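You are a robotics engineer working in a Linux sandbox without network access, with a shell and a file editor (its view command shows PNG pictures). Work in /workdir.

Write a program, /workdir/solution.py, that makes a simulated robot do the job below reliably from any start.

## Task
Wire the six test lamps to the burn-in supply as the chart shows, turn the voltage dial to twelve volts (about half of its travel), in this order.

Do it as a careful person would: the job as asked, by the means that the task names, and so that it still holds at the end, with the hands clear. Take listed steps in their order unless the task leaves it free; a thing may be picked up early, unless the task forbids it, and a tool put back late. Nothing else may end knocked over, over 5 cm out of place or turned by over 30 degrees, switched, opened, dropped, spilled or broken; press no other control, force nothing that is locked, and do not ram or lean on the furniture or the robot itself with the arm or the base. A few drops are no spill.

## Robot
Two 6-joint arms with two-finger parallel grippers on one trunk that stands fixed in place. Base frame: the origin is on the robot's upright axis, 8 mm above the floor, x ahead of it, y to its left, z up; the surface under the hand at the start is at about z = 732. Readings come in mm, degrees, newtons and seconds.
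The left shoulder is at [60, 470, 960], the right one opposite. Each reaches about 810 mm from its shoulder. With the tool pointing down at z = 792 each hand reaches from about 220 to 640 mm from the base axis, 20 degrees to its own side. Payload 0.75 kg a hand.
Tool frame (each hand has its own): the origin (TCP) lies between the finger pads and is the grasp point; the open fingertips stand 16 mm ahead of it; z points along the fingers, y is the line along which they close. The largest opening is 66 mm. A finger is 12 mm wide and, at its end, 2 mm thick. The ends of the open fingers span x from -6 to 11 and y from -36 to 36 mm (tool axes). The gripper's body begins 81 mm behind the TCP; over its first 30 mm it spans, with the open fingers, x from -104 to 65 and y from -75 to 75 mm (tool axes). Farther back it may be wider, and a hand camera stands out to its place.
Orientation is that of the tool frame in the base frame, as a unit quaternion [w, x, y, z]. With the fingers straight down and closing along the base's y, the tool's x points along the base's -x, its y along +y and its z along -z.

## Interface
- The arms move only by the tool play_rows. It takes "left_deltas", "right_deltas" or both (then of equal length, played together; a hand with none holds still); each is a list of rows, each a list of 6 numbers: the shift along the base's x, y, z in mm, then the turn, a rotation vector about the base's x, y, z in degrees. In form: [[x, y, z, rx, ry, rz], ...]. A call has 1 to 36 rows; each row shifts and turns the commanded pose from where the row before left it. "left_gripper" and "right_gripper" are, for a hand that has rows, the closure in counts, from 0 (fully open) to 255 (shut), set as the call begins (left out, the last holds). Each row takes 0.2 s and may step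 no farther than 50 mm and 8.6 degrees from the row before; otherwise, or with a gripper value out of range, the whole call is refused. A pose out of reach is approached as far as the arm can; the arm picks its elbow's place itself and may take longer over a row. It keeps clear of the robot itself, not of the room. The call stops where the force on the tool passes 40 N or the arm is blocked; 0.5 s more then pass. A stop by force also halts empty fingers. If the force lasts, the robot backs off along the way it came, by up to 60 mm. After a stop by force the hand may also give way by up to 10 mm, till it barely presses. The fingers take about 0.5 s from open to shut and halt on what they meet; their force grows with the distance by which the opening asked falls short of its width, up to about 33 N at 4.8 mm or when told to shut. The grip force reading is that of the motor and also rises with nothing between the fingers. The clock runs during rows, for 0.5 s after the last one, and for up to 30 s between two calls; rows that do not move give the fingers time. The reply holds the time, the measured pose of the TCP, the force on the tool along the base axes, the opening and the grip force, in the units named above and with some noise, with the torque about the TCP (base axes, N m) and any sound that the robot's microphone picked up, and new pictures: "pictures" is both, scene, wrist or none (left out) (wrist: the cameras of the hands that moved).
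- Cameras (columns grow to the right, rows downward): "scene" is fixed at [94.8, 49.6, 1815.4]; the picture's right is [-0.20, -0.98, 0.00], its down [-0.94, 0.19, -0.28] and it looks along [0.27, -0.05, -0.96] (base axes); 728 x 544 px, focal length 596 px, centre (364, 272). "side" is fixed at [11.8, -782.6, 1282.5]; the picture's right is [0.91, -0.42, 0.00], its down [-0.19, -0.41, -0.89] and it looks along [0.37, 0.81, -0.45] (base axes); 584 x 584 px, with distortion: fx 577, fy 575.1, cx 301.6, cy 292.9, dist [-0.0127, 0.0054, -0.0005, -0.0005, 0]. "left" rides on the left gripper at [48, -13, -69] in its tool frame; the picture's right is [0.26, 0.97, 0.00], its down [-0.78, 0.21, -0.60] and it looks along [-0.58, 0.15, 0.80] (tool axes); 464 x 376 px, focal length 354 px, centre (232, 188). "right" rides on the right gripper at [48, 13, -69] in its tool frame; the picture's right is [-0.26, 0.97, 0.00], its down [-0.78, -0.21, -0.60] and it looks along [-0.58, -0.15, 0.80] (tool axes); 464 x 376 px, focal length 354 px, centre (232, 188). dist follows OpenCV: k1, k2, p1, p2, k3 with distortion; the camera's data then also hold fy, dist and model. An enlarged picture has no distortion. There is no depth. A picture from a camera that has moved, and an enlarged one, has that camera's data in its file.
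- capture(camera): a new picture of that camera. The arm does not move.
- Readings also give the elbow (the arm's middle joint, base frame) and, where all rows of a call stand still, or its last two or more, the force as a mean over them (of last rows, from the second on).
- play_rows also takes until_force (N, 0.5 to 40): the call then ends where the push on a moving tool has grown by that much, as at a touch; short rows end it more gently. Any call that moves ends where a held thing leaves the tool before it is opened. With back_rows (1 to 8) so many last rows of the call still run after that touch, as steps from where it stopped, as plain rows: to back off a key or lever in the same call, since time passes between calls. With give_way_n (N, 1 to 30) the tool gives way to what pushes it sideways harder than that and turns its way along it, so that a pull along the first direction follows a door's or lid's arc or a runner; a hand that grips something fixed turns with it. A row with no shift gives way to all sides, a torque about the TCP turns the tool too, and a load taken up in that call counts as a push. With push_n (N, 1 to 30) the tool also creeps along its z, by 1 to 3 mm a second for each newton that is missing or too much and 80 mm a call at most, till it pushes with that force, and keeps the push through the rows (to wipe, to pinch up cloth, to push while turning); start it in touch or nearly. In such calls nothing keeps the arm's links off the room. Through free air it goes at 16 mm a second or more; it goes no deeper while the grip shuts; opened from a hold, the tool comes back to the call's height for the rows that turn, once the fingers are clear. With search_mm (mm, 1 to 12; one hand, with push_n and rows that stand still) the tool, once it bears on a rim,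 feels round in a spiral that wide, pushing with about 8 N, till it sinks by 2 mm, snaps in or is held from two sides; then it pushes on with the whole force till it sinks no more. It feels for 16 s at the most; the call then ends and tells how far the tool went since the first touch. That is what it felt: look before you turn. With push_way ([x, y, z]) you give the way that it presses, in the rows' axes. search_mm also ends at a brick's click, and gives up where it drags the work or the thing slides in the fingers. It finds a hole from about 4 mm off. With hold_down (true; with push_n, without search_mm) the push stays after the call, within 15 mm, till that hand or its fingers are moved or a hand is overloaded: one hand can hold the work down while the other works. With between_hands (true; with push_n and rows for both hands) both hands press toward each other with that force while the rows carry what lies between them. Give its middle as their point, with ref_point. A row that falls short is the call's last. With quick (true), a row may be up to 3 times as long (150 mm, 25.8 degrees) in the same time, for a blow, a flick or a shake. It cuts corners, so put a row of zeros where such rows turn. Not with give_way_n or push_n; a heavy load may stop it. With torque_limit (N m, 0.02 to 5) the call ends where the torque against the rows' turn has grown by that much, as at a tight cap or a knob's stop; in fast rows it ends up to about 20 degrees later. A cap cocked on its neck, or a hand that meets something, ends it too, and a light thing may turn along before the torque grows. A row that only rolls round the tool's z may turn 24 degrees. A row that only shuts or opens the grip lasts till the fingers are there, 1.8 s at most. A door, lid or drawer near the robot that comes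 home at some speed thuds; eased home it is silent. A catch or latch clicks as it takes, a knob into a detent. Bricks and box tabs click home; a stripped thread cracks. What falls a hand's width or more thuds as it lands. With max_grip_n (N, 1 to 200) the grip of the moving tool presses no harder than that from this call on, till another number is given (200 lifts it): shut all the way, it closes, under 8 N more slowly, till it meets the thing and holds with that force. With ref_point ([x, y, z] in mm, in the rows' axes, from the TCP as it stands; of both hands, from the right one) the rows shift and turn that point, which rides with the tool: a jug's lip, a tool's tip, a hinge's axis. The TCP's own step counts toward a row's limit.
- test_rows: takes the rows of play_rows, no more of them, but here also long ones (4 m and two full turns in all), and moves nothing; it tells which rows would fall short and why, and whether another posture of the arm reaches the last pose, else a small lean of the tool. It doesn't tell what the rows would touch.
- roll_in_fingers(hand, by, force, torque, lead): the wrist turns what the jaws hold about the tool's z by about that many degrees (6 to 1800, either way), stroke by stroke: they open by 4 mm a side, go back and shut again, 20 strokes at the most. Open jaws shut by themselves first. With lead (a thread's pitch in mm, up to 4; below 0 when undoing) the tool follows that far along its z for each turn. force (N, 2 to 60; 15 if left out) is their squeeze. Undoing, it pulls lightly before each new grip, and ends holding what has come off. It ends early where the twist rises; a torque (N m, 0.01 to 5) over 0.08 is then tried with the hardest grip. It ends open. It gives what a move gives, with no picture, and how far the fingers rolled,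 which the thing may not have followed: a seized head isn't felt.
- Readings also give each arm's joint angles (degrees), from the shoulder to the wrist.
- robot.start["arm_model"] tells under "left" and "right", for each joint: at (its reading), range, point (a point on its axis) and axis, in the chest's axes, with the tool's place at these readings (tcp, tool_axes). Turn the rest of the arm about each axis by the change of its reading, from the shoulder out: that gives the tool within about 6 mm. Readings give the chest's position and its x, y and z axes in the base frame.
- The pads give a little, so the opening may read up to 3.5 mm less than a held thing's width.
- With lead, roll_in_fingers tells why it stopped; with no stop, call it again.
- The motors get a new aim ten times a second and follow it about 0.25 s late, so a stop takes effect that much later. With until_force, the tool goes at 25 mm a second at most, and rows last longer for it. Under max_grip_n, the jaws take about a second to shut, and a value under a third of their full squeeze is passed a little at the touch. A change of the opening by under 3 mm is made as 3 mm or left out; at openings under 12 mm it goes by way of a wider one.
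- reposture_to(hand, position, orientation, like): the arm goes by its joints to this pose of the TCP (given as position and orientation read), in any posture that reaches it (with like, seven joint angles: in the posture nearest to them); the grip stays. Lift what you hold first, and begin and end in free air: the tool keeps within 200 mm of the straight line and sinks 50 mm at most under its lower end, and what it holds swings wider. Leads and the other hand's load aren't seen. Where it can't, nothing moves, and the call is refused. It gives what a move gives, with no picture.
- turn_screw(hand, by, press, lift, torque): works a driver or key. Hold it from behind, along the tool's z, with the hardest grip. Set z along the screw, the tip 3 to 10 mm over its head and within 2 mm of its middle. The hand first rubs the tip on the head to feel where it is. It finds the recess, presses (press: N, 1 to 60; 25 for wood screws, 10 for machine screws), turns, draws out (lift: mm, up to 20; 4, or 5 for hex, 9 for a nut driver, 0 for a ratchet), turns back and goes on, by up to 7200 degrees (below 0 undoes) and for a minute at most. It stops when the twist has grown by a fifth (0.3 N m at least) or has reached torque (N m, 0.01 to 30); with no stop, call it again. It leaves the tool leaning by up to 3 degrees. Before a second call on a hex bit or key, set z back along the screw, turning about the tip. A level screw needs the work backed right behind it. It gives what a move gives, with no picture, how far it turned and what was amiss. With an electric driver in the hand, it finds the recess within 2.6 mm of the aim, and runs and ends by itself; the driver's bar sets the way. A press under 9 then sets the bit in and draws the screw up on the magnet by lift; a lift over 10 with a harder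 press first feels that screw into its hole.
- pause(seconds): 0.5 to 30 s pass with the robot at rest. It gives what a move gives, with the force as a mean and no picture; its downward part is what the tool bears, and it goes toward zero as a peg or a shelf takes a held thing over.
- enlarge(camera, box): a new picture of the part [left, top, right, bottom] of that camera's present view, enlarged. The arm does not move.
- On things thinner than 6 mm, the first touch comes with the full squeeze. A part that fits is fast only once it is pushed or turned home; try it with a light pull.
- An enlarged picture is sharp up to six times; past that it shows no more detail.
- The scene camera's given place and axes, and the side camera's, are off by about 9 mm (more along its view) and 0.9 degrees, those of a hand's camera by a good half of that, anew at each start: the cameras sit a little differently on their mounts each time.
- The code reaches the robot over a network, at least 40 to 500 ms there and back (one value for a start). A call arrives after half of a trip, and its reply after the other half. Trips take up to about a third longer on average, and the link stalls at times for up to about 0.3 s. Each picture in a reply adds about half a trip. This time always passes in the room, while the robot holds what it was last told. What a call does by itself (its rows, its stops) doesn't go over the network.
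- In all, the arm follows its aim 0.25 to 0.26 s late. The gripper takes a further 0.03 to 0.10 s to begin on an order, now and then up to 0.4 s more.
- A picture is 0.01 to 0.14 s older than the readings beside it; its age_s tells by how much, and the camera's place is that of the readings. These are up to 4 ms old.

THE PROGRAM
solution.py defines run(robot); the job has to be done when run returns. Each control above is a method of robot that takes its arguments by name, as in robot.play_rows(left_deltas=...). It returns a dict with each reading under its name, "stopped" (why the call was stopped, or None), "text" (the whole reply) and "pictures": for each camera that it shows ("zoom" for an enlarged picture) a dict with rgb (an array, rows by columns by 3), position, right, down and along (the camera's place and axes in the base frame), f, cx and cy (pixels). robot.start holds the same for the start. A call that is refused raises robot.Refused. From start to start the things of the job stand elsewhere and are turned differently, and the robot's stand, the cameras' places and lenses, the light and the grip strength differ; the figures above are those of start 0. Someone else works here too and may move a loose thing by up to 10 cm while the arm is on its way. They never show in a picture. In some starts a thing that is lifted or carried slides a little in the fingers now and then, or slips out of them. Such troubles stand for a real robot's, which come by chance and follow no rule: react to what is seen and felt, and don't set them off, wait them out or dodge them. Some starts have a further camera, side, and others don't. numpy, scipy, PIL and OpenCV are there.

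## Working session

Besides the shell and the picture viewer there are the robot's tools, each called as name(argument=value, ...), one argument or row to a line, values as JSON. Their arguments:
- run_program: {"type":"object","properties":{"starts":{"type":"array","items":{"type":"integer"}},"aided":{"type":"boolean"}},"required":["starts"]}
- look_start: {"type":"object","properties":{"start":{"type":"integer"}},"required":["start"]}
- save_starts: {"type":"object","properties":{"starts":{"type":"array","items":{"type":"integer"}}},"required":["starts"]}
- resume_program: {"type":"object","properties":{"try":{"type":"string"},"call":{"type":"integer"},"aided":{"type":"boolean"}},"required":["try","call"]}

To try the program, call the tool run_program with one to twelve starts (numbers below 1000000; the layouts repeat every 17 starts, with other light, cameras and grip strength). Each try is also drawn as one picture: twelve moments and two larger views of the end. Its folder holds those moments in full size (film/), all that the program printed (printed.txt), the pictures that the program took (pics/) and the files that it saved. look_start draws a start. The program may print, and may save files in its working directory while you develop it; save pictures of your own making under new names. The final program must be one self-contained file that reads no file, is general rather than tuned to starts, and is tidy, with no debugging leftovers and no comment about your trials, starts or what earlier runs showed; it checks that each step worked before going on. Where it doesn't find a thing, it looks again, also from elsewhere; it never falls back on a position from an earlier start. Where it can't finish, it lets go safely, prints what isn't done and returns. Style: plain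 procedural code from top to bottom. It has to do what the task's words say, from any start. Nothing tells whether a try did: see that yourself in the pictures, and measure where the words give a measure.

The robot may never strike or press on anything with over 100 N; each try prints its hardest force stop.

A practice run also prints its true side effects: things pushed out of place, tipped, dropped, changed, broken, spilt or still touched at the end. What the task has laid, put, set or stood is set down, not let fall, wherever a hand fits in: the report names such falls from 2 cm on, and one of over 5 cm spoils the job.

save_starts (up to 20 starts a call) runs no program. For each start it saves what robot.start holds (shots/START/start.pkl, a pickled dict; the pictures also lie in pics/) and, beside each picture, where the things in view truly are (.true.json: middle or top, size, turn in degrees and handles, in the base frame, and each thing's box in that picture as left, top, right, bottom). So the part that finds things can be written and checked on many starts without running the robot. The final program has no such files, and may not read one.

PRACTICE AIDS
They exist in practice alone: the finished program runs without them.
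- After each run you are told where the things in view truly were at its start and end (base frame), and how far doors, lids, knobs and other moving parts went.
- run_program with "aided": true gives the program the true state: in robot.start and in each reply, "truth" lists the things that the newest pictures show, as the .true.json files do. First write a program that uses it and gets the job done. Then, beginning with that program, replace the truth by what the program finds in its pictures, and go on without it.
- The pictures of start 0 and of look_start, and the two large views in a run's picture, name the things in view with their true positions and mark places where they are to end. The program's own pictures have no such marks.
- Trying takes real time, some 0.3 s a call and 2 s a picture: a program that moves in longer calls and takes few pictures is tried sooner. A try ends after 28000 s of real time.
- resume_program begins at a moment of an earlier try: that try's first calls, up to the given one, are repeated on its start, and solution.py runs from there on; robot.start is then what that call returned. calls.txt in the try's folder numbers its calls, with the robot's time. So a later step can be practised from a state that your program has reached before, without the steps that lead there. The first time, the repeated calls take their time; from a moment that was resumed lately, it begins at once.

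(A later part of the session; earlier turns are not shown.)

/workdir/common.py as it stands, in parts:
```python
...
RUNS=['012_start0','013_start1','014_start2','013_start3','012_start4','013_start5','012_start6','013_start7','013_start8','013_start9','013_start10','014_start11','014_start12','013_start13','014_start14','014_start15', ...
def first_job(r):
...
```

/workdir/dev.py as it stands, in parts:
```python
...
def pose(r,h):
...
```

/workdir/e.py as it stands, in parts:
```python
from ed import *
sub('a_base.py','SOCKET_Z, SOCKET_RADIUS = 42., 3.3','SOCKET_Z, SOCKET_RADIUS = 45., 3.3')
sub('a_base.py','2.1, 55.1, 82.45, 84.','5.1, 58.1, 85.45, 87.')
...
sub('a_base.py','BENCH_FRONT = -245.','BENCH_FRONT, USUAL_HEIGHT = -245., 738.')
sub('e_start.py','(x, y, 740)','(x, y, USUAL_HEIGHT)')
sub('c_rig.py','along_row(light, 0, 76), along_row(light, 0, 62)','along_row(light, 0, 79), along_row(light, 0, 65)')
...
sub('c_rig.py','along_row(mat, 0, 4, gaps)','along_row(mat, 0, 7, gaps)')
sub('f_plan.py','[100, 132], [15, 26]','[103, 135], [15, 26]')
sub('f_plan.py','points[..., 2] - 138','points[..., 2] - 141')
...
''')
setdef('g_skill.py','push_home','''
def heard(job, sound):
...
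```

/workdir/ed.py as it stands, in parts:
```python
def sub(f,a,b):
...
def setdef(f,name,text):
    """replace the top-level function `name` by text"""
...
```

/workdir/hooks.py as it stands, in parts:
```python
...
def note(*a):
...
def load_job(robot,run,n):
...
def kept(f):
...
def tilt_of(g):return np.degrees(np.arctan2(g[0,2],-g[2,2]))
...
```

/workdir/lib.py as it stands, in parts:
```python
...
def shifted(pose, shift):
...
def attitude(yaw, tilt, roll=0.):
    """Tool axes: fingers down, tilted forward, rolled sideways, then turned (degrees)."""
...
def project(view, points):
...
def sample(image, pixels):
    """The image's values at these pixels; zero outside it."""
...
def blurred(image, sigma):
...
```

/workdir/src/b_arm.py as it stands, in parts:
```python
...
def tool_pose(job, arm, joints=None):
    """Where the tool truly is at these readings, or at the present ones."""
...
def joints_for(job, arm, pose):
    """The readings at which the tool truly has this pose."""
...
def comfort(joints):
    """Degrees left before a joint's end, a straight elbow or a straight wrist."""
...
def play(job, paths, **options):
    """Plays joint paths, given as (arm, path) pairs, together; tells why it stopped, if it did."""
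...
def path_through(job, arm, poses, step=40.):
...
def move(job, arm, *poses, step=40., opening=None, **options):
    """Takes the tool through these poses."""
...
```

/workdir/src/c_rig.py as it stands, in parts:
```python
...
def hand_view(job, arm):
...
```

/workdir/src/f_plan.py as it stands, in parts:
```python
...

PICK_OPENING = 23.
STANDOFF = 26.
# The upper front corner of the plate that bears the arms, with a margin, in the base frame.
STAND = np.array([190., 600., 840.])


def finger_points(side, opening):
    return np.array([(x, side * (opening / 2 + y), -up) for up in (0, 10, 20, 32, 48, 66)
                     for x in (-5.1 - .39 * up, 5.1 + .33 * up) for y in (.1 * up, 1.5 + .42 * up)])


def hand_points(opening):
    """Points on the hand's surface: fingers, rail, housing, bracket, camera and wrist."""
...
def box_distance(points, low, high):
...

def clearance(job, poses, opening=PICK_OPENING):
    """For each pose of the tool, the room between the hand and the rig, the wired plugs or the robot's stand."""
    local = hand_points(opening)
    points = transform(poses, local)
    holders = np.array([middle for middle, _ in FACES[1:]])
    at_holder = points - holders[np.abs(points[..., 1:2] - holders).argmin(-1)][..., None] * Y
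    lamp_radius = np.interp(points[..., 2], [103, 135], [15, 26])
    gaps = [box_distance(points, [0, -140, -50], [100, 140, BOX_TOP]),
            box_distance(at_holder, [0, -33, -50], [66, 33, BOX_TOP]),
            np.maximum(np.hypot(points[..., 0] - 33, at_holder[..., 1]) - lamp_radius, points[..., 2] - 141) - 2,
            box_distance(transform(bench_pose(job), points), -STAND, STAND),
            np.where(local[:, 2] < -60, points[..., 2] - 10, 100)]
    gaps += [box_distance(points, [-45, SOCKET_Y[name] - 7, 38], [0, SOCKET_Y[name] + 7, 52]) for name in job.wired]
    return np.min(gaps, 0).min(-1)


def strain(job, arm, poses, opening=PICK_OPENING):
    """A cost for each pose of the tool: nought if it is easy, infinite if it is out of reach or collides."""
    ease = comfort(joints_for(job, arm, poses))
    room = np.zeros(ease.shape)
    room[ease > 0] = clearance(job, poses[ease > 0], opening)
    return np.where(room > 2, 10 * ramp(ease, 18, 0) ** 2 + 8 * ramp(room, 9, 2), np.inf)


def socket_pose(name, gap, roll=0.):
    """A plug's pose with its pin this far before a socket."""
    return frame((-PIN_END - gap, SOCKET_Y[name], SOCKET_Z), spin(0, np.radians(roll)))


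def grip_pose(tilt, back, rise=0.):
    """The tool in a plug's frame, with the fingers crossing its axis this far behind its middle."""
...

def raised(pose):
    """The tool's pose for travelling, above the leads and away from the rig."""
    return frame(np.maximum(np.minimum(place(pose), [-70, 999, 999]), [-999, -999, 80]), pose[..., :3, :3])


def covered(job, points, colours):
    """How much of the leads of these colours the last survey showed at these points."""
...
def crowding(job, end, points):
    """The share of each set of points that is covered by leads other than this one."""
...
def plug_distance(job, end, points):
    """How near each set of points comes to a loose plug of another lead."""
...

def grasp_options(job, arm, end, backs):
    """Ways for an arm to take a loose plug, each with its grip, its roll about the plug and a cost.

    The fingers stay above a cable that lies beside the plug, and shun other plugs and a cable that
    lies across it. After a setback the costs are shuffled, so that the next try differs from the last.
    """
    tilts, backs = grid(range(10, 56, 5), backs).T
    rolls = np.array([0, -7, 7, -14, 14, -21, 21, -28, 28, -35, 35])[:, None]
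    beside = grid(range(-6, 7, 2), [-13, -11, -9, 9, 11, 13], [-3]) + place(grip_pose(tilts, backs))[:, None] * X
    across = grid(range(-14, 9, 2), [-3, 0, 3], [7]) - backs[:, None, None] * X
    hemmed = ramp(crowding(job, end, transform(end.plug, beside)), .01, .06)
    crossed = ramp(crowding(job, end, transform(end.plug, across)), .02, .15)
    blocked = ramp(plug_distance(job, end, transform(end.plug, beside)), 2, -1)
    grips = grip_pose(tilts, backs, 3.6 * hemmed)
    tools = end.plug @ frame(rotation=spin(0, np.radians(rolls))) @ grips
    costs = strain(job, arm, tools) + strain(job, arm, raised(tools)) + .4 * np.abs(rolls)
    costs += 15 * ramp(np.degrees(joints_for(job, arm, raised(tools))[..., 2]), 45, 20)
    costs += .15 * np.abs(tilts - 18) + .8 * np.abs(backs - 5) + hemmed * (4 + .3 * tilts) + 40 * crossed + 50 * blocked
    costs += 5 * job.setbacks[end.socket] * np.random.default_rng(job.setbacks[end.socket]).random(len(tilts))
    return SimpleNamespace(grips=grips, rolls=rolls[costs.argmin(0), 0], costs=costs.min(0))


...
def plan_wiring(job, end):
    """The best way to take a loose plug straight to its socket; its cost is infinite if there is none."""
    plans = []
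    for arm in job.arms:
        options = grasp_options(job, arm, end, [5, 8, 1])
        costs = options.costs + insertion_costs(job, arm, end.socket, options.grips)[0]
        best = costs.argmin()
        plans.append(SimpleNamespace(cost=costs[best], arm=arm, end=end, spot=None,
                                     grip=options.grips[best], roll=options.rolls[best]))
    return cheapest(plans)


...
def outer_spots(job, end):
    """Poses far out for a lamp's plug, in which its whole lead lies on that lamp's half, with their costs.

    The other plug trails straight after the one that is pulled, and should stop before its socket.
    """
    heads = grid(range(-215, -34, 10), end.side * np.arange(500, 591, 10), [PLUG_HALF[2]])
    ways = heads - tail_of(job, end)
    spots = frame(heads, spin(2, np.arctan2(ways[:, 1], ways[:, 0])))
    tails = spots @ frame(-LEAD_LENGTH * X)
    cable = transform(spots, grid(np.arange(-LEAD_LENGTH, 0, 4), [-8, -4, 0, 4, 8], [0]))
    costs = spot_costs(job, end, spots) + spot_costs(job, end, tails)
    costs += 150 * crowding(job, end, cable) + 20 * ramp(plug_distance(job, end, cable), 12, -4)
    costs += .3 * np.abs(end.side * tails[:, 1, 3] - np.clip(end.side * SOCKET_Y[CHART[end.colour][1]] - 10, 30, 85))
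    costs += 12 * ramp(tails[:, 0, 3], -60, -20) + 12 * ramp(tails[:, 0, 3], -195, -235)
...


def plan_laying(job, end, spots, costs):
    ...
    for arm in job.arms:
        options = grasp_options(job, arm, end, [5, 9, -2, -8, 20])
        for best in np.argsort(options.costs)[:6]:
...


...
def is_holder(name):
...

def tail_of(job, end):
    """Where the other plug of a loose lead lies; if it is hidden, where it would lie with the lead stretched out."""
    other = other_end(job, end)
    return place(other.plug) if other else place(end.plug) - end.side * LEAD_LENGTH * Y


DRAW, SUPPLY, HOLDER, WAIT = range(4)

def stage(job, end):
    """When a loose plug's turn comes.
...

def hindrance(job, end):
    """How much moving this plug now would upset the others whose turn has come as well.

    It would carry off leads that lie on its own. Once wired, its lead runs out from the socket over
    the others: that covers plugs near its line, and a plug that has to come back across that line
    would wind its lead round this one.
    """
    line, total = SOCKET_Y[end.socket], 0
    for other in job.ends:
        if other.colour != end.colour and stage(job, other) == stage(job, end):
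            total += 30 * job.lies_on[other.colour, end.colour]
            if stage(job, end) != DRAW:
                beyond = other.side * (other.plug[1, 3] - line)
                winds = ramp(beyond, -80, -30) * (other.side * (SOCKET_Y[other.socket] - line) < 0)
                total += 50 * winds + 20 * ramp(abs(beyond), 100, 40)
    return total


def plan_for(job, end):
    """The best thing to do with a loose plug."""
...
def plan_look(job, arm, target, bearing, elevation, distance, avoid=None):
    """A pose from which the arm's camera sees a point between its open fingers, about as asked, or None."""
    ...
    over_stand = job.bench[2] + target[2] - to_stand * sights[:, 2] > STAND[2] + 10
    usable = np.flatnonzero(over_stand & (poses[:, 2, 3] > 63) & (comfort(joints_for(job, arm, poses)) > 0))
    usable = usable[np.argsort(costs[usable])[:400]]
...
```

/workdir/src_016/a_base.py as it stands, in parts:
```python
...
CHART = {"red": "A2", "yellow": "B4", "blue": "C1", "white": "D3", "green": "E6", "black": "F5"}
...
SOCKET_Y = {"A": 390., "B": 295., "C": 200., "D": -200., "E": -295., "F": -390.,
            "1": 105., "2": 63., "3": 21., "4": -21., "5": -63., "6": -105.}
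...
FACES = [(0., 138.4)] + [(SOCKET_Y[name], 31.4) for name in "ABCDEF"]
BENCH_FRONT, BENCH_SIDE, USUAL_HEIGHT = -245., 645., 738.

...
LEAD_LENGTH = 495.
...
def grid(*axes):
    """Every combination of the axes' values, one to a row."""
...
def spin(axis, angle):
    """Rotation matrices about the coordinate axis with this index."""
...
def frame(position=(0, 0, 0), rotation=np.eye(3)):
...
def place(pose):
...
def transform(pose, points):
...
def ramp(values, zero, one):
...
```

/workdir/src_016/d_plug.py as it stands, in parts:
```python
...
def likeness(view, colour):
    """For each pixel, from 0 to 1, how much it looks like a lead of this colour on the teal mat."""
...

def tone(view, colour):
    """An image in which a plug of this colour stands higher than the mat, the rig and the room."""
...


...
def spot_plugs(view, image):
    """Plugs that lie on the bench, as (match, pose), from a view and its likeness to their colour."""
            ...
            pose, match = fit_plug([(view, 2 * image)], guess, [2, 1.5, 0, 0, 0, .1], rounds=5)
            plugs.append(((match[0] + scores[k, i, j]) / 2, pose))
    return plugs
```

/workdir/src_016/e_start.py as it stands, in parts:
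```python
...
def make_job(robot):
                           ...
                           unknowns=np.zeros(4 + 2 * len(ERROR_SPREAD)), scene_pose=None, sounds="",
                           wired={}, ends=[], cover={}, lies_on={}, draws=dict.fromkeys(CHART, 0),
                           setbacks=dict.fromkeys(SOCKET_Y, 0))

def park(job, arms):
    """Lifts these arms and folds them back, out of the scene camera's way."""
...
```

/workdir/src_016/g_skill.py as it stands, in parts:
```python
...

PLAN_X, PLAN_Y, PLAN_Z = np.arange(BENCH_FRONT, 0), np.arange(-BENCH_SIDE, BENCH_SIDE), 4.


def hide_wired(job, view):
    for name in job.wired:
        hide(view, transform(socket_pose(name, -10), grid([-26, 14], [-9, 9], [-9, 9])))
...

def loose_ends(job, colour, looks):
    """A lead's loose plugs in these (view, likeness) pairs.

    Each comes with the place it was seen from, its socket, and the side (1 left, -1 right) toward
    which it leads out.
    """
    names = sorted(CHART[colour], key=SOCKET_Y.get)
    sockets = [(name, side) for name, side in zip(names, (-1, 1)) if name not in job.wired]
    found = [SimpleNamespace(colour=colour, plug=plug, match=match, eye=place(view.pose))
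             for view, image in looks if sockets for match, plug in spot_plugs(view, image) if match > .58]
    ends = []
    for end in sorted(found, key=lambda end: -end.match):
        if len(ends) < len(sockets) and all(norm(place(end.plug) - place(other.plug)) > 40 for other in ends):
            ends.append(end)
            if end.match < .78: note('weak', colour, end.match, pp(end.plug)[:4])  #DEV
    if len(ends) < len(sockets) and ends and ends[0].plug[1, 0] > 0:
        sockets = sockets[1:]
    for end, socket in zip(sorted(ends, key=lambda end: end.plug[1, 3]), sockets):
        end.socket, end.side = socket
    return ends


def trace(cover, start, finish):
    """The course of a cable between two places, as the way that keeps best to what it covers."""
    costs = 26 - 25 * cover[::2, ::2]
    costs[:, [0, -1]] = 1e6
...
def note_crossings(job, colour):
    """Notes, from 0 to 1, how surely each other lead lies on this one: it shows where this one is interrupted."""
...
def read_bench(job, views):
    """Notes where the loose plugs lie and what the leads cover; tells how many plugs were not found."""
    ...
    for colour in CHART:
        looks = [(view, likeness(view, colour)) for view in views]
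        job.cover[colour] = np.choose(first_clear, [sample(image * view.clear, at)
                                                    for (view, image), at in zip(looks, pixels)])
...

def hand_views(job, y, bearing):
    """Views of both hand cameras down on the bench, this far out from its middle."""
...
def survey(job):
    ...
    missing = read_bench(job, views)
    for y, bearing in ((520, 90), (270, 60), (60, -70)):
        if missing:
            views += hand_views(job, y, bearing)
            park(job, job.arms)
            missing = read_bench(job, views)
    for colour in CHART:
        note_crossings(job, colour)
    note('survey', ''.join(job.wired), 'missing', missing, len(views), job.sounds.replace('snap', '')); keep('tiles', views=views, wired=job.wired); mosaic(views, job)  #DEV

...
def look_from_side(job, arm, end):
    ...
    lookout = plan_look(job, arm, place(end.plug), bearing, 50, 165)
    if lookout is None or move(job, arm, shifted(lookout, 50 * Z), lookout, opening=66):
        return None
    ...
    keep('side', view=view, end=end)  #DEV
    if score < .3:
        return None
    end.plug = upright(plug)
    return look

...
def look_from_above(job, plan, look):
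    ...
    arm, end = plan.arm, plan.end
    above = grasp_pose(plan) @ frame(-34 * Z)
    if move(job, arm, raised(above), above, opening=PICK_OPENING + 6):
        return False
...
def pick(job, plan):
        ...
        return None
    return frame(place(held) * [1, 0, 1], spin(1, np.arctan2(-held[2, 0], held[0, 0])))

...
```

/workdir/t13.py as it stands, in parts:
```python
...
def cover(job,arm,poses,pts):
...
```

```bash
cd /workdir && cat > e2.py <<'E'
from ed import *
sub('a_base.py','BENCH_FRONT, BENCH_SIDE, USUAL_HEIGHT = -245., 645., 738.','BENCH_FRONT, BENCH_SIDE, WALL, USUAL_HEIGHT = -245., 645., 675., 738.')
# ---- planning
sub('f_plan.py','''STAND = np.array([190., 600., 840.])
''','''STAND = np.array([190., 600., 840.])
# Within this distance from the bench's middle, a hand can turn any way without meeting the wall.
FREE_SIDE = 515.
''')
setdef('f_plan.py','finger_points','''
def finger_points(side, opening):
    return np.array([(x, side * (opening / 2 + y), -up) for up in (0, 9, 18, 27, 37, 50, 66)
                     for x in np.linspace(-5.1 - .39 * up, 5.1 + .33 * up, 2 + min(up // 12, 2))
                     for y in (.1 * up, 1.5 + .42 * up)])
''')
sub('f_plan.py','''"""For each pose of the tool, the room between the hand and the rig, the wired plugs or the robot's stand."""''',
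'''"""For each pose of the tool, the room between the hand and the rig, the wired plugs, the stand or the wall."""''')
sub('f_plan.py','''            np.where(local[:, 2] < -60, points[..., 2] - 10, 100)]''','''            np.where(local[:, 2] < -60, points[..., 2] - 10, 100), WALL - np.abs(points[..., 1])]''')
sub('f_plan.py','''    gaps += [box_distance(points, [-45, SOCKET_Y[name] - 7, 38], [0, SOCKET_Y[name] + 7, 52]) for name in job.wired]
''','''    if job.wired:
        gaps.append(box_distance(off_nearest(points, job.wired), [-45, -7, 38], [0, 7, 52]))
''')
sub('f_plan.py','''    holders = np.array([middle for middle, _ in FACES[1:]])
    at_holder = points - holders[np.abs(points[..., 1:2] - holders).argmin(-1)][..., None] * Y
''','''    at_holder = off_nearest(points, "ABCDEF")
''')
sub('f_plan.py','''def clearance(''','''def off_nearest(points, names):
    """The points, with their y taken from the nearest of these sockets."""
    lines = np.array([SOCKET_Y[name] for name in names])
    return points - lines[np.abs(points[..., 1:2] - lines).argmin(-1)][..., None] * Y


def clearance(''')
setdef('f_plan.py','strain','''
def strain(job, arm, poses, opening=PICK_OPENING):
    """A cost for each pose of the tool: nought if it is easy, infinite if it is out of reach or collides.

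    A wrist that is wound past half a turn would twist the lead as it unwinds.
    """
    joints = joints_for(job, arm, poses)
    ease, wound = comfort(joints), np.abs(joints[..., 3] + joints[..., 5]) > np.pi
    room = np.zeros(ease.shape)
    room[ease > 0] = clearance(job, poses[ease > 0], opening)
    return np.where(room > 2, 10 * ramp(ease, 18, 0) ** 2 + 8 * ramp(room, 9, 2) + 40 * wound, np.inf)
''')
setdef('f_plan.py','raised','''
def raised(pose):
    """The tool's pose for travelling, above the leads and away from the rig and the wall."""
    return frame(np.clip(place(pose), [-np.inf, -FREE_SIDE, 80], [-70, FREE_SIDE, np.inf]), pose[..., :3, :3])
''')
setdef('f_plan.py','grasp_options','''
def grasp_options(job, arm, end, backs, turns):
    """Ways for an arm to take a loose plug, each with its grip, its roll about the plug and a cost.

    The fingers stay above a cable that lies beside the plug, and shun other plugs and a cable that
    lies across it. After a setback the costs are shuffled, so that the next try differs from the last.
    """
    tilts, backs, turns = grid(range(10, 56, 5), backs, turns).T
    rolls = np.array([0, -7, 7, -14, 14, -21, 21, -28, 28, -35, 35])[:, None]
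    beside = grid(range(-6, 7, 2), [-13, -11, -9, 9, 11, 13], [-3]) + place(grip_pose(tilts, backs))[:, None] * X
    across = grid(range(-14, 9, 2), [-3, 0, 3], [7]) - backs[:, None, None] * X
    hemmed = ramp(crowding(job, end, transform(end.plug, beside)), .01, .06)
    crossed = ramp(crowding(job, end, transform(end.plug, across)), .02, .15)
    blocked = ramp(plug_distance(job, end, transform(end.plug, beside)), 2, -1)
    grips = grip_pose(tilts, backs, 3.6 * hemmed) @ frame(rotation=spin(2, turns))
    tools = end.plug @ frame(rotation=spin(0, np.radians(rolls))) @ grips
    costs = strain(job, arm, tools) + strain(job, arm, raised(tools)) + .4 * np.abs(rolls) + turns
    costs += .3 * strain(job, arm, tools @ frame(-HOVER * Z), PICK_OPENING + 6)
    costs += 15 * ramp(np.degrees(joints_for(job, arm, raised(tools))[..., 2]), 45, 20)
    costs += .15 * np.abs(tilts - 18) + .8 * np.abs(backs - 5) + hemmed * (4 + .3 * tilts) + 40 * crossed + 50 * blocked
    costs += 5 * job.setbacks[end.socket] * np.random.default_rng(job.setbacks[end.socket]).random(len(tilts))
    return SimpleNamespace(grips=grips, rolls=rolls[costs.argmin(0), 0], costs=costs.min(0))
''')
sub('f_plan.py','''PICK_OPENING = 23.
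STANDOFF = 26.''','''PICK_OPENING = 23.
# How far the hand stops over a plug, and a pin before its socket, to be looked at.
HOVER, STANDOFF = 34., 26.''')
sub('g_skill.py','frame(-34 * Z)','frame(-HOVER * Z)')
sub('f_plan.py','grasp_options(job, arm, end, [5, 8, 1])','grasp_options(job, arm, end, [5, 8, 1], [0])')
sub('f_plan.py','grasp_options(job, arm, end, [5, 9, -2, -8, 20])','grasp_options(job, arm, end, [5, 9, -2, -8, 20], [0, np.pi])')
sub('f_plan.py','np.arange(500, 591, 10)','np.arange(500, 571, 10)')
sub('f_plan.py','''    usable = np.flatnonzero(over_stand & (poses[:, 2, 3] > 63) & (comfort(joints_for(job, arm, poses)) > 0))''',
'''    in_the_open = (poses[:, 2, 3] > 63) & (np.abs(poses[:, 1, 3]) < FREE_SIDE)
    usable = np.flatnonzero(over_stand & in_the_open & (comfort(joints_for(job, arm, poses)) > 0))''')
sub('g_skill.py','''    return frame(place(held) * [1, 0, 1], spin(1, np.arctan2(-held[2, 0], held[0, 0])))''',
'''    pitch, roll = np.arctan2(-held[2, 0], held[0, 0]), np.pi * (held[1, 1] < 0)
    return frame(place(held) * [1, 0, 1], spin(1, pitch) @ spin(0, roll))''')
E
python e2.py && python build.py && cat > t10.py <<'E'
from common import *
import time
for r in RUNS:
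    job=first_job(r);job.ends=[];job.sounds='';job.lies_on={};job.phantoms=[];job.draws=dict.fromkeys(CHART,0)
    if r[2]=='2': job.bench[2]-=3; job.scene_pose[2,3]+=3
    k=kept(sorted(glob.glob(f'runs/{r}/kept/*tiles*'))[0])
    for v in k['views']: v.pose=job.scene_pose
    t=time.time();m=read_bench(job,k['views']);s=''
    for c in CHART:note_crossings(job,c)
    for e in job.ends:
        if is_holder(e.socket):
            p=plan_for(job,e);T=place(p.spot@frame(-LEAD_LENGTH*X));s+=f" {e.socket}{p.cost:.0f}/{hindrance(job,e):.0f}(t{tilt_of(p.grip):.0f}{'R'*int(p.grip[1,1]<0)} r{p.roll} {e.plug[0,3]:.0f}>{p.spot[0,3]:.0f} {T[0]:.0f},{T[1]:.0f})"
    L=[plan_look(job,a,np.array([x,a.side*570,6]),0,50,165) for x in(-200,-120,-40) for a in job.arms]
    print(r[9:],m,s,'%.1fs'%(time.time()-t),[None if l is None else pp(l).round() for l in L] if r[9:] in('0','14') else sum(l is None for l in L))
E
python t10.py
```

```text
0 0  A16/0(t10 r0 -90>-45 -86,57) B23/30(t15 r7 -195>-55 -80,26) C20/0(t20R r-21 -42>-65 -52,75) D22/0(t20 r0 -187>-185 -165,-45) E26/60(t25 r0 -90>-145 -175,-66) F40/60(t20 r0 -142>-165 -155,-55) 5.2s [array([-363.,  501.,  179., -165.,    0., -180.]), array([-331., -512.,  199.,  165.,    0.,  180.]), array([-314.,  512.,  243., -175.,   20., -180.]), array([-287., -506.,  170.,  165.,    0.,  180.]), array([-234.,  512.,  243., -175.,   20., -180.]), array([-207., -506.,  170.,  165.,    0.,  180.])]
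1 0  A22/30(t20 r0 -89>-135 -54,42) B16/0(t20 r0 -216>-215 -204,35) C34/30(t10 r-14 -50>-155 -87,80) D3/0(t20 r0 -142>-145 -171,-26) E25/27(t15 r0 -71>-95 -57,-56) F23/30(t20 r0 -100>-105 -124,-55) 5.3s 0
2 0  A30/30(t20 r0 -94>-85 -122,16) B27/0(t15 r21 -221>-185 -204,25) C23/0(t20R r-28 -30>-35 -44,75) D15/0(t20 r0 -103>-45 -117,-40) E34/30(t20 r7 -70>-55 -101,-77) F16/0(t20 r0 -136>-155 -162,-55) 5.1s 0
3 0  A33/30(t20 r-21 -43>-135 -106,46) B11/0(t20 r0 -212>-185 -198,25) C38/0(t10 r-21 -32>-85 -53,76) D22/0(t20 r14 -46>-155 -159,-25) E42/30(t10 r7 -81>-65 -81,-65) F7/30(t20 r0 -129>-175 -155,-55) 5.2s 0
4 0  A12/30(t15 r0 -172>-125 -121,55) B41/0(t10 r14 -216>-35 -112,31) C26/30(t20R r-21 -37>-35 -66,76) D40/30(t10 r7 -58>-95 -155,-69) E51/0(t10 r7 -68>-125 -110,-75) F4/30(t20 r0 -149>-135 -177,-57) 6.7s 0
5 0  A13/30(t15 r0 -135>-65 -91,56) B12/0(t20 r0 -198>-185 -206,35) C37/29(t15 r-21 -33>-35 -38,75) D6/0(t20 r0 -155>-155 -161,-25) Einf/0(t10 r0 -8>-215 -115,-15) F2/30(t20 r0 -110>-115 -138,-56) 5.3s 0
6 0  A13/0(t20 r0 -83>-105 -101,55) B25/0(t20 r21 -201>-205 -196,25) C24/0(t20R r-21 -39>-45 -34,75) D37/0(t15 r-21 -181>-85 -146,-29) E14/0(t20R r7 -75>-45 -62,-75) F15/0(t20 r-7 -140>-115 -126,-55) 5.5s 1
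weak red 0.58 [-117.7 -204.6 6.5 -88.8]
7 0  A33/30(t10 r0 -109>-95 -110,55) B19/0(t15 r0 -199>-165 -196,36) C42/0(t10 r-14 -50>-35 -68,26) D6/0(t20 r0 -164>-175 -167,-35) E25/0(t10 r0 -112>-45 -58,-75) F17/0(t20 r0 -140>-135 -137,-55) 5.6s 0
8 1  A28/30(t20 r0 -122>-125 -100,56) B61/0(t10 r28 -219>-45 -148,26) C25/0(t20R r-28 -27>-35 -39,75) D5/0(t15 r0 -175>-175 -185,-25) F2/30(t20 r0 -120>-125 -140,-55) 4.6s 0
9 0  A18/0(t15 r0 -133>-115 -117,55) B23/0(t20 r14 -198>-185 -204,35) C36/0(t10R r-28 -27>-55 -38,75) D34/0(t25 r-7 -182>-165 -151,-25) E9/0(t10 r7 -63>-65 -78,-75) F23/30(t25 r0 -136>-135 -154,-55) 5.6s 0
10 0  A23/30(t20 r-21 -35>-115 -114,55) B22/0(t10 r0 -223>-105 -130,26) C35/30(t10 r-21 -41>-145 -108,76) D21/0(t20 r0 -167>-115 -143,-36) E58/0(t10R r0 -95>-35 -61,-76) F20/60(t20 r0 -205>-125 -139,-55) 5.6s 0
11 0  A16/0(t10 r0 -151>-105 -108,55) B20/60(t10 r0 -201>-95 -112,25) C28/0(t20R r-28 -26>-35 -31,75) D62/0(t20 r-14 -193>-35 -126,-43) E9/0(t15 r7 -74>-75 -69,-75) F32/30(t20 r0 -143>-155 -140,-15) 5.2s 0
12 0  A22/0(t10 r0 -127>-165 -63,46) B11/0(t20 r0 -200>-175 -199,36) C10/60(t10 r-7 -59>-55 -61,75) D8/0(t20 r0 -159>-145 -122,-26) E51/30(t10 r14 -53>-135 -68,-80) F4/30(t20 r0 -103>-105 -136,-56) 5.5s 0
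13 0  A25/30(t20 r0 -111>-55 -96,47) B11/0(t20 r0 -199>-145 -192,27) C29/0(t20R r-28 -27>-35 -30,75) D5/0(t20 r0 -147>-145 -152,-35) E12/27(t20 r0 -88>-115 -77,-66) F15/30(t20 r7 -52>-35 -92,-48) 5.3s 0
14 0  A19/0(t20 r0 -118>-125 -119,55) B40/0(t10 r7 -196>-215 -185,66) C45/30(t20R r-21 -40>-35 -70,76) D21/30(t15 r0 -211>-205 -178,-76) E19/0(t15 r21 -33>-35 -63,-76) F29/30(t20 r0 -152>-125 -141,-55) 5.3s [array([-267.,  515.,  123., -155.,    0., -180.]), array([-398., -513.,  243.,  175.,   20.,  180.]), array([-274.,  513.,  199., -175.,   20., -180.]), array([-318., -513.,  243.,  175.,   20.,  180.]), array([-194.,  513.,  199., -175.,   20., -180.]), array([-238., -513.,  243.,  175.,   20.,  180.])]
15 0  A18/0(t20 r0 -149>-145 -123,65) B17/0(t10 r0 -204>-185 -194,35) C29/0(t15 r-14 -42>-35 -36,75) D29/0(t25 r0 -154>-95 -150,-28) E10/0(t15 r7 -78>-85 -69,-75) F46/30(t20 r0 -144>-145 -93,-68) 5.8s 0
16 0  A30/0(t10 r0 -103>-95 -101,55) B20/30(t15R r0 -197>-175 -143,26) C16/0(t15 r-14 -44>-45 -43,75) D4/0(t20 r0 -180>-175 -178,-35) E41/0(t10 r7 -74>-65 -71,-75) F25/30(t25 r0 -76>-55 -106,-48) 5.4s 0
```

```bash
cd /workdir && cat > e3.py <<'E'
from ed import *
sub('f_plan.py','''    in_the_open = (poses[:, 2, 3] > 63) & (np.abs(poses[:, 1, 3]) < FREE_SIDE)
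    usable = np.flatnonzero(over_stand & in_the_open & (comfort(joints_for(job, arm, poses)) > 0))''',
'''    usable = np.flatnonzero(over_stand & (poses[:, 2, 3] > 63) & (comfort(joints_for(job, arm, poses)) > 0))''')
sub('g_skill.py','move(job, arm, shifted(lookout, 50 * Z), lookout, opening=66)','move(job, arm, raised(shifted(lookout, 50 * Z)), lookout, opening=66)')
sub('g_skill.py','move(job, arm, raised(above), above, opening','move(job, arm, raised(tool_pose(job, arm)), raised(above), above, opening')
# ---- seeing
sub('d_plug.py','''def tone(view''','''def on_mat(view):
    """Marks the pixels that show the mat, or something narrow that lies on it."""
    red, green, _ = np.moveaxis(blurred(view.rgb, 1.5), 2, 0)
    size = int(45 * view.focal * -view.pose[2, 2] / view.pose[2, 3]) | 1
    mat = cv2.morphologyEx(np.uint8((red < .72 * green) & (green > 30)), cv2.MORPH_OPEN, np.ones((3, 3)))
    return cv2.morphologyEx(mat, cv2.MORPH_CLOSE, np.ones((size, size)))


def tone(view''')
sub('d_plug.py','''            plugs.append(((match[0] + scores[k, i, j]) / 2, pose))''','''            shown = sample(view.clear, project(view, transform(pose, grid([-26, -14, 0, 17], [-8, 8], [3])))).mean()
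            plugs.append(((match[0] + scores[k, i, j]) / 2 - .2 * ramp(shown, 1, .75), pose))''')
setdef('g_skill.py','loose_ends','''
def loose_ends(job, colour, looks):
    """A lead's loose plugs in these (view, likeness) pairs.

    Each comes with the place it was seen from, its socket, and the side (1 left, -1 right) toward
    which it leads out. A place where a close look has shown no plug is trusted less.
    """
    names = sorted(CHART[colour], key=SOCKET_Y.get)
    sockets = [(name, side) for name, side in zip(names, (-1, 1)) if name not in job.wired]
    found = [SimpleNamespace(colour=colour, plug=plug, match=match, eye=place(view.pose))
             for view, image in looks if sockets for match, plug in spot_plugs(view, image)]
    for end in found:
        end.match -= .12 * sum(norm(place(end.plug) - point) < 25 for point in job.phantoms[colour])
    ends = []
    for end in sorted(found, key=lambda end: -end.match):
        apart = all(norm(place(end.plug) - place(other.plug)) > 40 for other in ends)
        if end.match > .58 and apart and len(ends) < len(sockets):
            ends.append(end)
            if end.match < .78: note('weak', colour, end.match, pp(end.plug)[:4])  #DEV
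    if len(ends) == 1 < len(sockets) and (job.cover[colour] > .5).sum(0) @ (ends[0].plug[1, 3] - PLAN_Y) > 0:
        sockets = sockets[1:]
    for end, socket in zip(sorted(ends, key=lambda end: end.plug[1, 3]), sockets):
        end.socket, end.side = socket
    return ends
''')
sub('g_skill.py','''        looks = [(view, likeness(view, colour)) for view in views]
''','''        looks = [(view, likeness(view, colour) * (on_mat(view) if colour in ("black", "white") else 1))
                 for view in views]
''')
setdef('g_skill.py','note_crossings','''
def note_crossings(job, end):
    """Notes how much each other lead weighs on this plug's: it shows where that one is interrupted.

    A crossing near the plug counts threefold, as it would be lifted with it.
    """
    course = trace(job, end.colour, place(end.plug), tail_of(job, end))
    course = np.vstack([course, (course[1:] + course[:-1]) / 2])
    hidden = ramp(covered(job, course, [end.colour]), .6, .2)
    near = norm(course - place(end.plug), axis=1) < 200
    end.burdens = {}
    for colour in CHART:
        shown = hidden * ramp(covered(job, course, [colour]), .5, .9)
        end.burdens[colour] = ramp(shown.sum(), 1.8, 3) + 2 * ramp(shown[near].sum(), 1.8, 3)
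''')
setdef('g_skill.py','trace','''
def trace(job, colour, start, finish=None):
    """The course of a lead from one place to another, or as far as it can be followed."""
    own = job.cover[colour][::2, ::2]
    costs = 26 - 25 * np.maximum(own, .7 * np.max(list(job.cover.values()), 0)[::2, ::2])
    costs[:, [0, -1]] = 1e6
    width, costs = costs.shape[1], costs.ravel()
    steps = {1: 1, width - 1: 1.41, width: 1, width + 1: 1.41}
    graph = diags([length * (costs[step:] + costs[:-step]) for step, length in steps.items()], list(steps))
    cells = grid(PLAN_X[::2], PLAN_Y[::2], [PLAN_Z])
    first = norm(cells - start, axis=1).argmin()
    effort, before = dijkstra(graph.tocsr(), directed=False, indices=first, return_predecessors=True)
    followed = effort * (effort < 3 * LEAD_LENGTH) * (own.ravel() > .8)
    way = [followed.argmax() if finish is None else norm(cells - finish, axis=1).argmin()]
    while way[-1] != first:
        way.append(before[way[-1]])
    return cells[way[::-1]]
''')
setdef('f_plan.py','tail_of','''
def tail_of(job, end):
    """Where a lead's other end is; if it is hidden, where it would lie with the lead stretched out."""
    stops = [place(socket_pose(name, 30)) for name in CHART[end.colour] if name in job.wired]
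    stops += [place(other.plug) for other in job.ends if other.colour == end.colour and other is not end]
    return stops[0] if stops else place(end.plug) - end.side * LEAD_LENGTH * Y
''')
setdef('f_plan.py','hindrance','''
def hindrance(job, end):
    """How much moving this plug now would upset the others whose turn has come as well.

    It would carry off leads that lie on its own. Once wired, its lead runs out from the socket over
    the others: that covers plugs near its line, and a plug that has to come back across that line
    would wind its lead round this one.
    """
    line, total = SOCKET_Y[end.socket], 0
    for other in job.ends:
        if other.colour != end.colour and stage(job, other) == stage(job, end):
            total += 30 * end.burdens[other.colour]
            if stage(job, end) != DRAW:
                beyond = other.side * (other.plug[1, 3] - line)
                winds = ramp(beyond, -80, -30) * (other.side * (SOCKET_Y[other.socket] - line) < 0)
                buried = ramp(abs(beyond), 65, 45) * ramp(other.plug[0, 3], -100, -75)
                total += 50 * winds + 20 * ramp(abs(beyond), 100, 40) + 100 * buried
    return total
''')
setdef('g_skill.py','hand_views','''
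def hand_views(job, x, y, z, yaw, tilt):
    """Views of the hand cameras, with the left hand in this pose and the right one in its mirror image."""
    poses = [frame((x, arm.side * y, z), attitude(arm.side * yaw, tilt)) for arm in job.arms]
    play(job, [(arm, path_through(job, arm, [pose])) for arm, pose in zip(job.arms, poses)],
         left_gripper=0, right_gripper=0)
    return [hand_view(job, arm) for arm in job.arms]
''')
sub('g_skill.py','''    for y, bearing in ((520, 90), (270, 60), (60, -70)):
        if missing:
            views += hand_views(job, y, bearing)
            park(job, job.arms)
            missing = read_bench(job, views)
    for colour in CHART:
        note_crossings(job, colour)
''','''    for lookout in LOOKOUTS:
        if missing:
            views += hand_views(job, *lookout)
            missing = read_bench(job, views)
    if len(views) > 3:
        park(job, job.arms)
    for end in job.ends:
        note_crossings(job, end)
''')
sub('g_skill.py','''np.arange(-BENCH_SIDE, BENCH_SIDE), 4.
''','''np.arange(-BENCH_SIDE, BENCH_SIDE), 4.
# Where the left hand looks for missing plugs: x, y, z, yaw and tilt.
LOOKOUTS = ((-120, 380, 260, 75, -25), (-100, 240, 280, 80, -20), (-210, 300, 190, 0, -10),
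            (-210, 140, 190, -20, -10), (-120, 240, 290, -105, -5))
''')
sub('e_start.py','lies_on={}, ','phantoms={colour: [] for colour in CHART},\n                           ')
sub('g_skill.py','''    if score < .3:
        return None
''','''    if score < .3:
        job.phantoms[end.colour].append(place(end.plug))
        return None
''')
E
python e3.py && python build.py && cat > t15.py <<'E'
from common import *
import sys,time,lib
lib.note=lambda *a:None
def states(r):
    for f in sorted(glob.glob(f'runs/{r}/kept/*tiles*')):
        n=int(os.path.basename(f)[:4])
        m=max(x for x in (int(os.path.basename(g)[:-4]) for g in glob.glob(f'runs/{r}/jobs/*.pkl')) if x<=n)
        job=load_job(None,r,m);job.phantoms={c:[] for c in CHART}
        yield n,job,kept(f)['views']
if __name__=='__main__':
  for r in sys.argv[1:]:
    for n,job,views in states(r):
        t=time.time();m=read_bench(job,views)
        for e in job.ends:note_crossings(job,e)
        w=[f'{e.colour}{e.socket}:{e.match:.2f}{place(e.plug)[:2].round()}' for e in job.ends if e.match<.78]
        b=[f"{e.socket}<{''.join(f'{c[:3]}{v:.0f}' for c,v in e.burdens.items() if v>.3 and c!=e.colour)}" for e in job.ends if max(v for c,v in e.burdens.items() if c!=e.colour)>.3]
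        if m or w or r.endswith('46'):print(r,n,len(views),'missing',m,*w,*(b if r.endswith('46') else []),'%.1f'%(time.time()-t))
E
(python t15.py 016_start46 016_start35 016_start36 016_start34 016_start38 016_start39> o1.txt &
python t15.py 016_start41 016_start42 016_start43 016_start44 016_start45 016_start47 >o2.txt; wait); cat o1.txt o2.txt
```

```text
016_start46 28 3 missing 0 1<red1gre3 C<red1gre3 E<red1 6<red1 F<whi3 5<whi1 2.6
016_start46 51 5 missing 0 1<red1gre3 C<red1gre3 E<red1 6<red1 F<whi3 5<whi1 2.8
016_start46 74 5 missing 0 1<red1gre3 C<red1gre3 E<red1 6<red1 F<whi3 5<whi1 2.7
016_start46 97 5 missing 0 1<red1gre3 C<red1gre3 3<bla3 D<bla1 E<red1 6<red1 F<whi1 5<whi3 2.8
016_start46 120 5 missing 0 1<red1gre3 C<red3gre3 3<bla3 D<bla1 E<red1 6<red3 F<whi1 5<whi3 2.7
016_start46 143 5 missing 0 1<red1gre3 C<red1gre1 3<bla3 D<bla1 E<red1 6<red3 F<whi1 5<whi3 2.5
016_start46 166 5 missing 0 1<gre3 C<gre1 3<bla3 D<bla1 F<whi1 5<whi3 2.6
016_start46 190 5 missing 0 blueC:0.77[-55. 591.] blackF:0.78[-183. -553.] 1<gre3 C<gre1 3<bla3 D<bla1 5<whi3 F<whi1 2.4
016_start46 213 5 missing 0 3<bla3 D<bla1 F<whi1 5<whi3 2.5
016_start46 236 5 missing 0 3<bla3 D<bla1 F<whi1 5<whi3 2.5
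016_start46 278 5 missing 0 blueC:0.65[-71. 534.] 2<blu3 A<blu3 3<bla3 D<bla1 F<whi1 5<whi3 2.4
016_start46 318 5 missing 0 blackF:0.77[-183. -554.] 2<blu3 A<blu3 3<bla3 D<bla1 5<whi3 F<whi1 2.3
016_start46 356 5 missing 1 3<bla3 D<bla1 F<whi1 5<whi3 2.1
016_start46 398 5 missing 0 3<bla3 D<bla3 F<whi3 2.2
016_start46 436 5 missing 1 3<bla3 D<bla3 F<whi3 1.9
016_start46 476 5 missing 0 D<bla3 F<whi3 1.9
016_start46 517 5 missing 0 A<blu3 D<bla3 F<whi3 1.8
016_start46 557 5 missing 0 A<yel1blu1 D<bla3 F<whi3 1.5
016_start46 598 5 missing 0 D<bla3 F<whi3 1.4
016_start46 647 7 missing 1 E<bla1 1.6
016_start46 662 7 missing 1 E<bla1 1.5
016_start46 677 7 missing 1 E<bla1 1.5
016_start46 692 7 missing 1 E<bla1 1.5
016_start46 734 7 missing 1 1.3
016_start46 749 7 missing 1 1.2
016_start46 764 7 missing 1 1.2
016_start46 779 7 missing 1 1.2
016_start46 794 7 missing 1 1.2
016_start46 809 7 missing 1 1.3
016_start46 824 7 missing 1 1.2
016_start35 48 3 missing 1 2.9
016_start35 67 3 missing 1 2.8
016_start35 113 5 missing 0 green6:0.66[-42. -39.] 2.9
016_start35 168 9 missing 2 5.4
016_start35 200 9 missing 1 5.3
016_start35 354 3 missing 1 2.3
016_start35 388 3 missing 1 2.2
016_start36 117 9 missing 1 6.5
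016_start36 140 5 missing 0 red2:0.70[-108. -121.] whiteD:0.67[ -70. -534.] 3.1
016_start36 159 3 missing 1 2.6
016_start36 182 5 missing 0 whiteD:0.63[ -69. -533.] 3.1
016_start36 206 5 missing 1 3.0
016_start36 237 9 missing 1 white3:0.68[-250.  475.] 5.5
016_start36 269 9 missing 1 5.3
016_start36 325 9 missing 1 5.2
016_start36 487 5 missing 0 whiteD:0.75[ -89. -554.] 2.7
016_start34 175 3 missing 1 2.0
016_start38 94 3 missing 0 black5:0.72[-163.   99.] 2.5
016_start38 117 5 missing 0 black5:0.65[-155.  -62.] 2.8
016_start38 160 5 missing 0 blackF:0.73[-176. -561.] 2.8
016_start38 187 7 missing 0 blackF:0.67[-176. -562.] 3.5
016_start38 207 3 missing 1 2.5
016_start38 231 5 missing 0 blackF:0.60[-176. -563.] 3.0
016_start38 255 5 missing 0 blackF:0.63[-176. -563.] 3.0
016_start38 279 5 missing 0 blackF:0.72[-176. -566.] 2.7
016_start38 302 5 missing 0 blackF:0.77[-176. -566.] 2.7
016_start38 326 5 missing 0 blackF:0.73[-176. -565.] 2.8
016_start38 353 7 missing 0 whiteD:0.67[ -75. -512.] blackF:0.64[-176. -567.] 3.3
016_start38 376 5 missing 0 blackF:0.76[-176. -565.] 2.9
016_start38 399 5 missing 0 blackF:0.71[-176. -566.] 3.0
016_start38 440 5 missing 0 greenE:0.69[ -88. -540.] blackF:0.74[-176. -566.] 3.1
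016_start38 487 5 missing 0 greenE:0.74[ -88. -540.] blackF:0.73[-176. -490.] 3.0
016_start38 512 5 missing 0 greenE:0.77[ -88. -540.] blackF:0.75[-175. -490.] 2.7
016_start38 629 5 missing 0 greenE:0.77[ -88. -540.] blackF:0.74[-176. -490.] 2.9
016_start38 704 3 missing 0 blackF:0.76[-175. -486.] 1.9
016_start38 743 3 missing 0 blackF:0.78[-174. -478.] 1.7
016_start39 91 7 missing 0 redA:0.68[-134.  344.] 3.4
016_start41 40 9 missing 1 6.2
016_start41 72 9 missing 1 6.1
016_start41 103 9 missing 1 5.8
016_start42 28 3 missing 0 greenE:0.60[ -88. -197.] 3.2
016_start42 47 3 missing 0 greenE:0.60[ -88. -197.] 2.9
016_start42 67 3 missing 0 greenE:0.60[ -88. -197.] 2.7
016_start42 89 3 missing 0 greenE:0.58[ -88. -196.] 2.8
016_start42 147 3 missing 0 blue1:0.75[ -9. 122.] 2.6
016_start42 208 3 missing 0 black5:0.76[-125.  -54.] 2.4
016_start42 247 3 missing 0 black5:0.75[-134.  -54.] 2.5
016_start42 283 3 missing 0 black5:0.76[-134.  -54.] 2.4
016_start42 321 3 missing 0 black5:0.74[-140.  -31.] 2.3
016_start42 357 3 missing 0 black5:0.73[-140.  -32.] 2.2
016_start44 192 5 missing 1 2.6
016_start44 225 9 missing 1 4.8
016_start44 249 5 missing 1 2.5
016_start44 272 5 missing 1 greenE:0.60[ -70. -584.] 2.4
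016_start44 311 5 missing 0 greenE:0.68[ -78. -528.] 2.5
016_start44 353 5 missing 0 blueC:0.75[-64. 531.] 2.4
016_start44 377 5 missing 0 blueC:0.74[-64. 531.] 2.4
016_start44 732 5 missing 0 greenE:0.61[ -78. -526.] 1.3
016_start45 75 5 missing 0 greenE:0.75[ -78. -579.] 2.9
016_start45 98 5 missing 0 greenE:0.70[ -79. -579.] blackF:0.73[-168. -553.] 2.7
016_start45 130 9 missing 0 greenE:0.77[ -79. -578.] blackF:0.71[-169. -552.] 4.6
016_start45 162 9 missing 1 5.0
016_start45 193 9 missing 0 greenE:0.76[ -78. -578.] 4.7
016_start45 224 9 missing 0 black5:0.78[-75.  -9.] 5.1
016_start45 251 7 missing 1 3.2
016_start45 282 9 missing 0 greenE:0.75[ -78. -577.] black5:0.76[-58. -25.] 5.5
016_start45 354 5 missing 1 2.7
016_start45 397 5 missing 0 greenE:0.59[ -79. -526.] 2.5
016_start45 486 5 missing 0 blueC:0.63[-47. 530.] 2.1
016_start45 524 5 missing 0 greenE:0.62[ -77. -546.] 2.1
016_start45 565 5 missing 1 2.0
016_start45 645 5 missing 0 greenE:0.62[ -78. -529.] 1.6
```

```bash
cd /workdir && cat > crop.py <<'E'
"""crop.py out cols run:n:y0:y1[:scale] ..."""
import sys,cv2,numpy as np
ims=[]
for a in sys.argv[3:]:
    p=a.split(':');im=cv2.imread(f'runs/{p[0]}/drawn/{int(p[1]):04d}_plan.png');y0,y1=sorted((640-int(p[2]),640-int(p[3])))
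    s=float(p[4]) if len(p)>4 else 1.5
    im=cv2.resize(im[:,max(y0,0):y1],None,fx=s,fy=s,interpolation=cv2.INTER_CUBIC);cv2.putText(im,a,(2,12),0,.4,(0,255,255));ims.append(im)
h=max(i.shape[0] for i in ims);w=max(i.shape[1] for i in ims);c=int(sys.argv[2])
out=np.zeros((-(-len(ims)//c)*h,c*w,3),np.uint8)
for k,i in enumerate(ims):out[k//c*h:k//c*h+i.shape[0],k%c*w:k%c*w+i.shape[1]]=i
cv2.imwrite(f'v/{sys.argv[1]}.png',out)
E
python crop.py a 2 016_start46:598:0:-520 016_start42:28:60:-460 016_start41:40:640:120 016_start41:40:120:-400 016_start35:168:260:-260 016_start36:237:640:120
```

```text
(no output)
```

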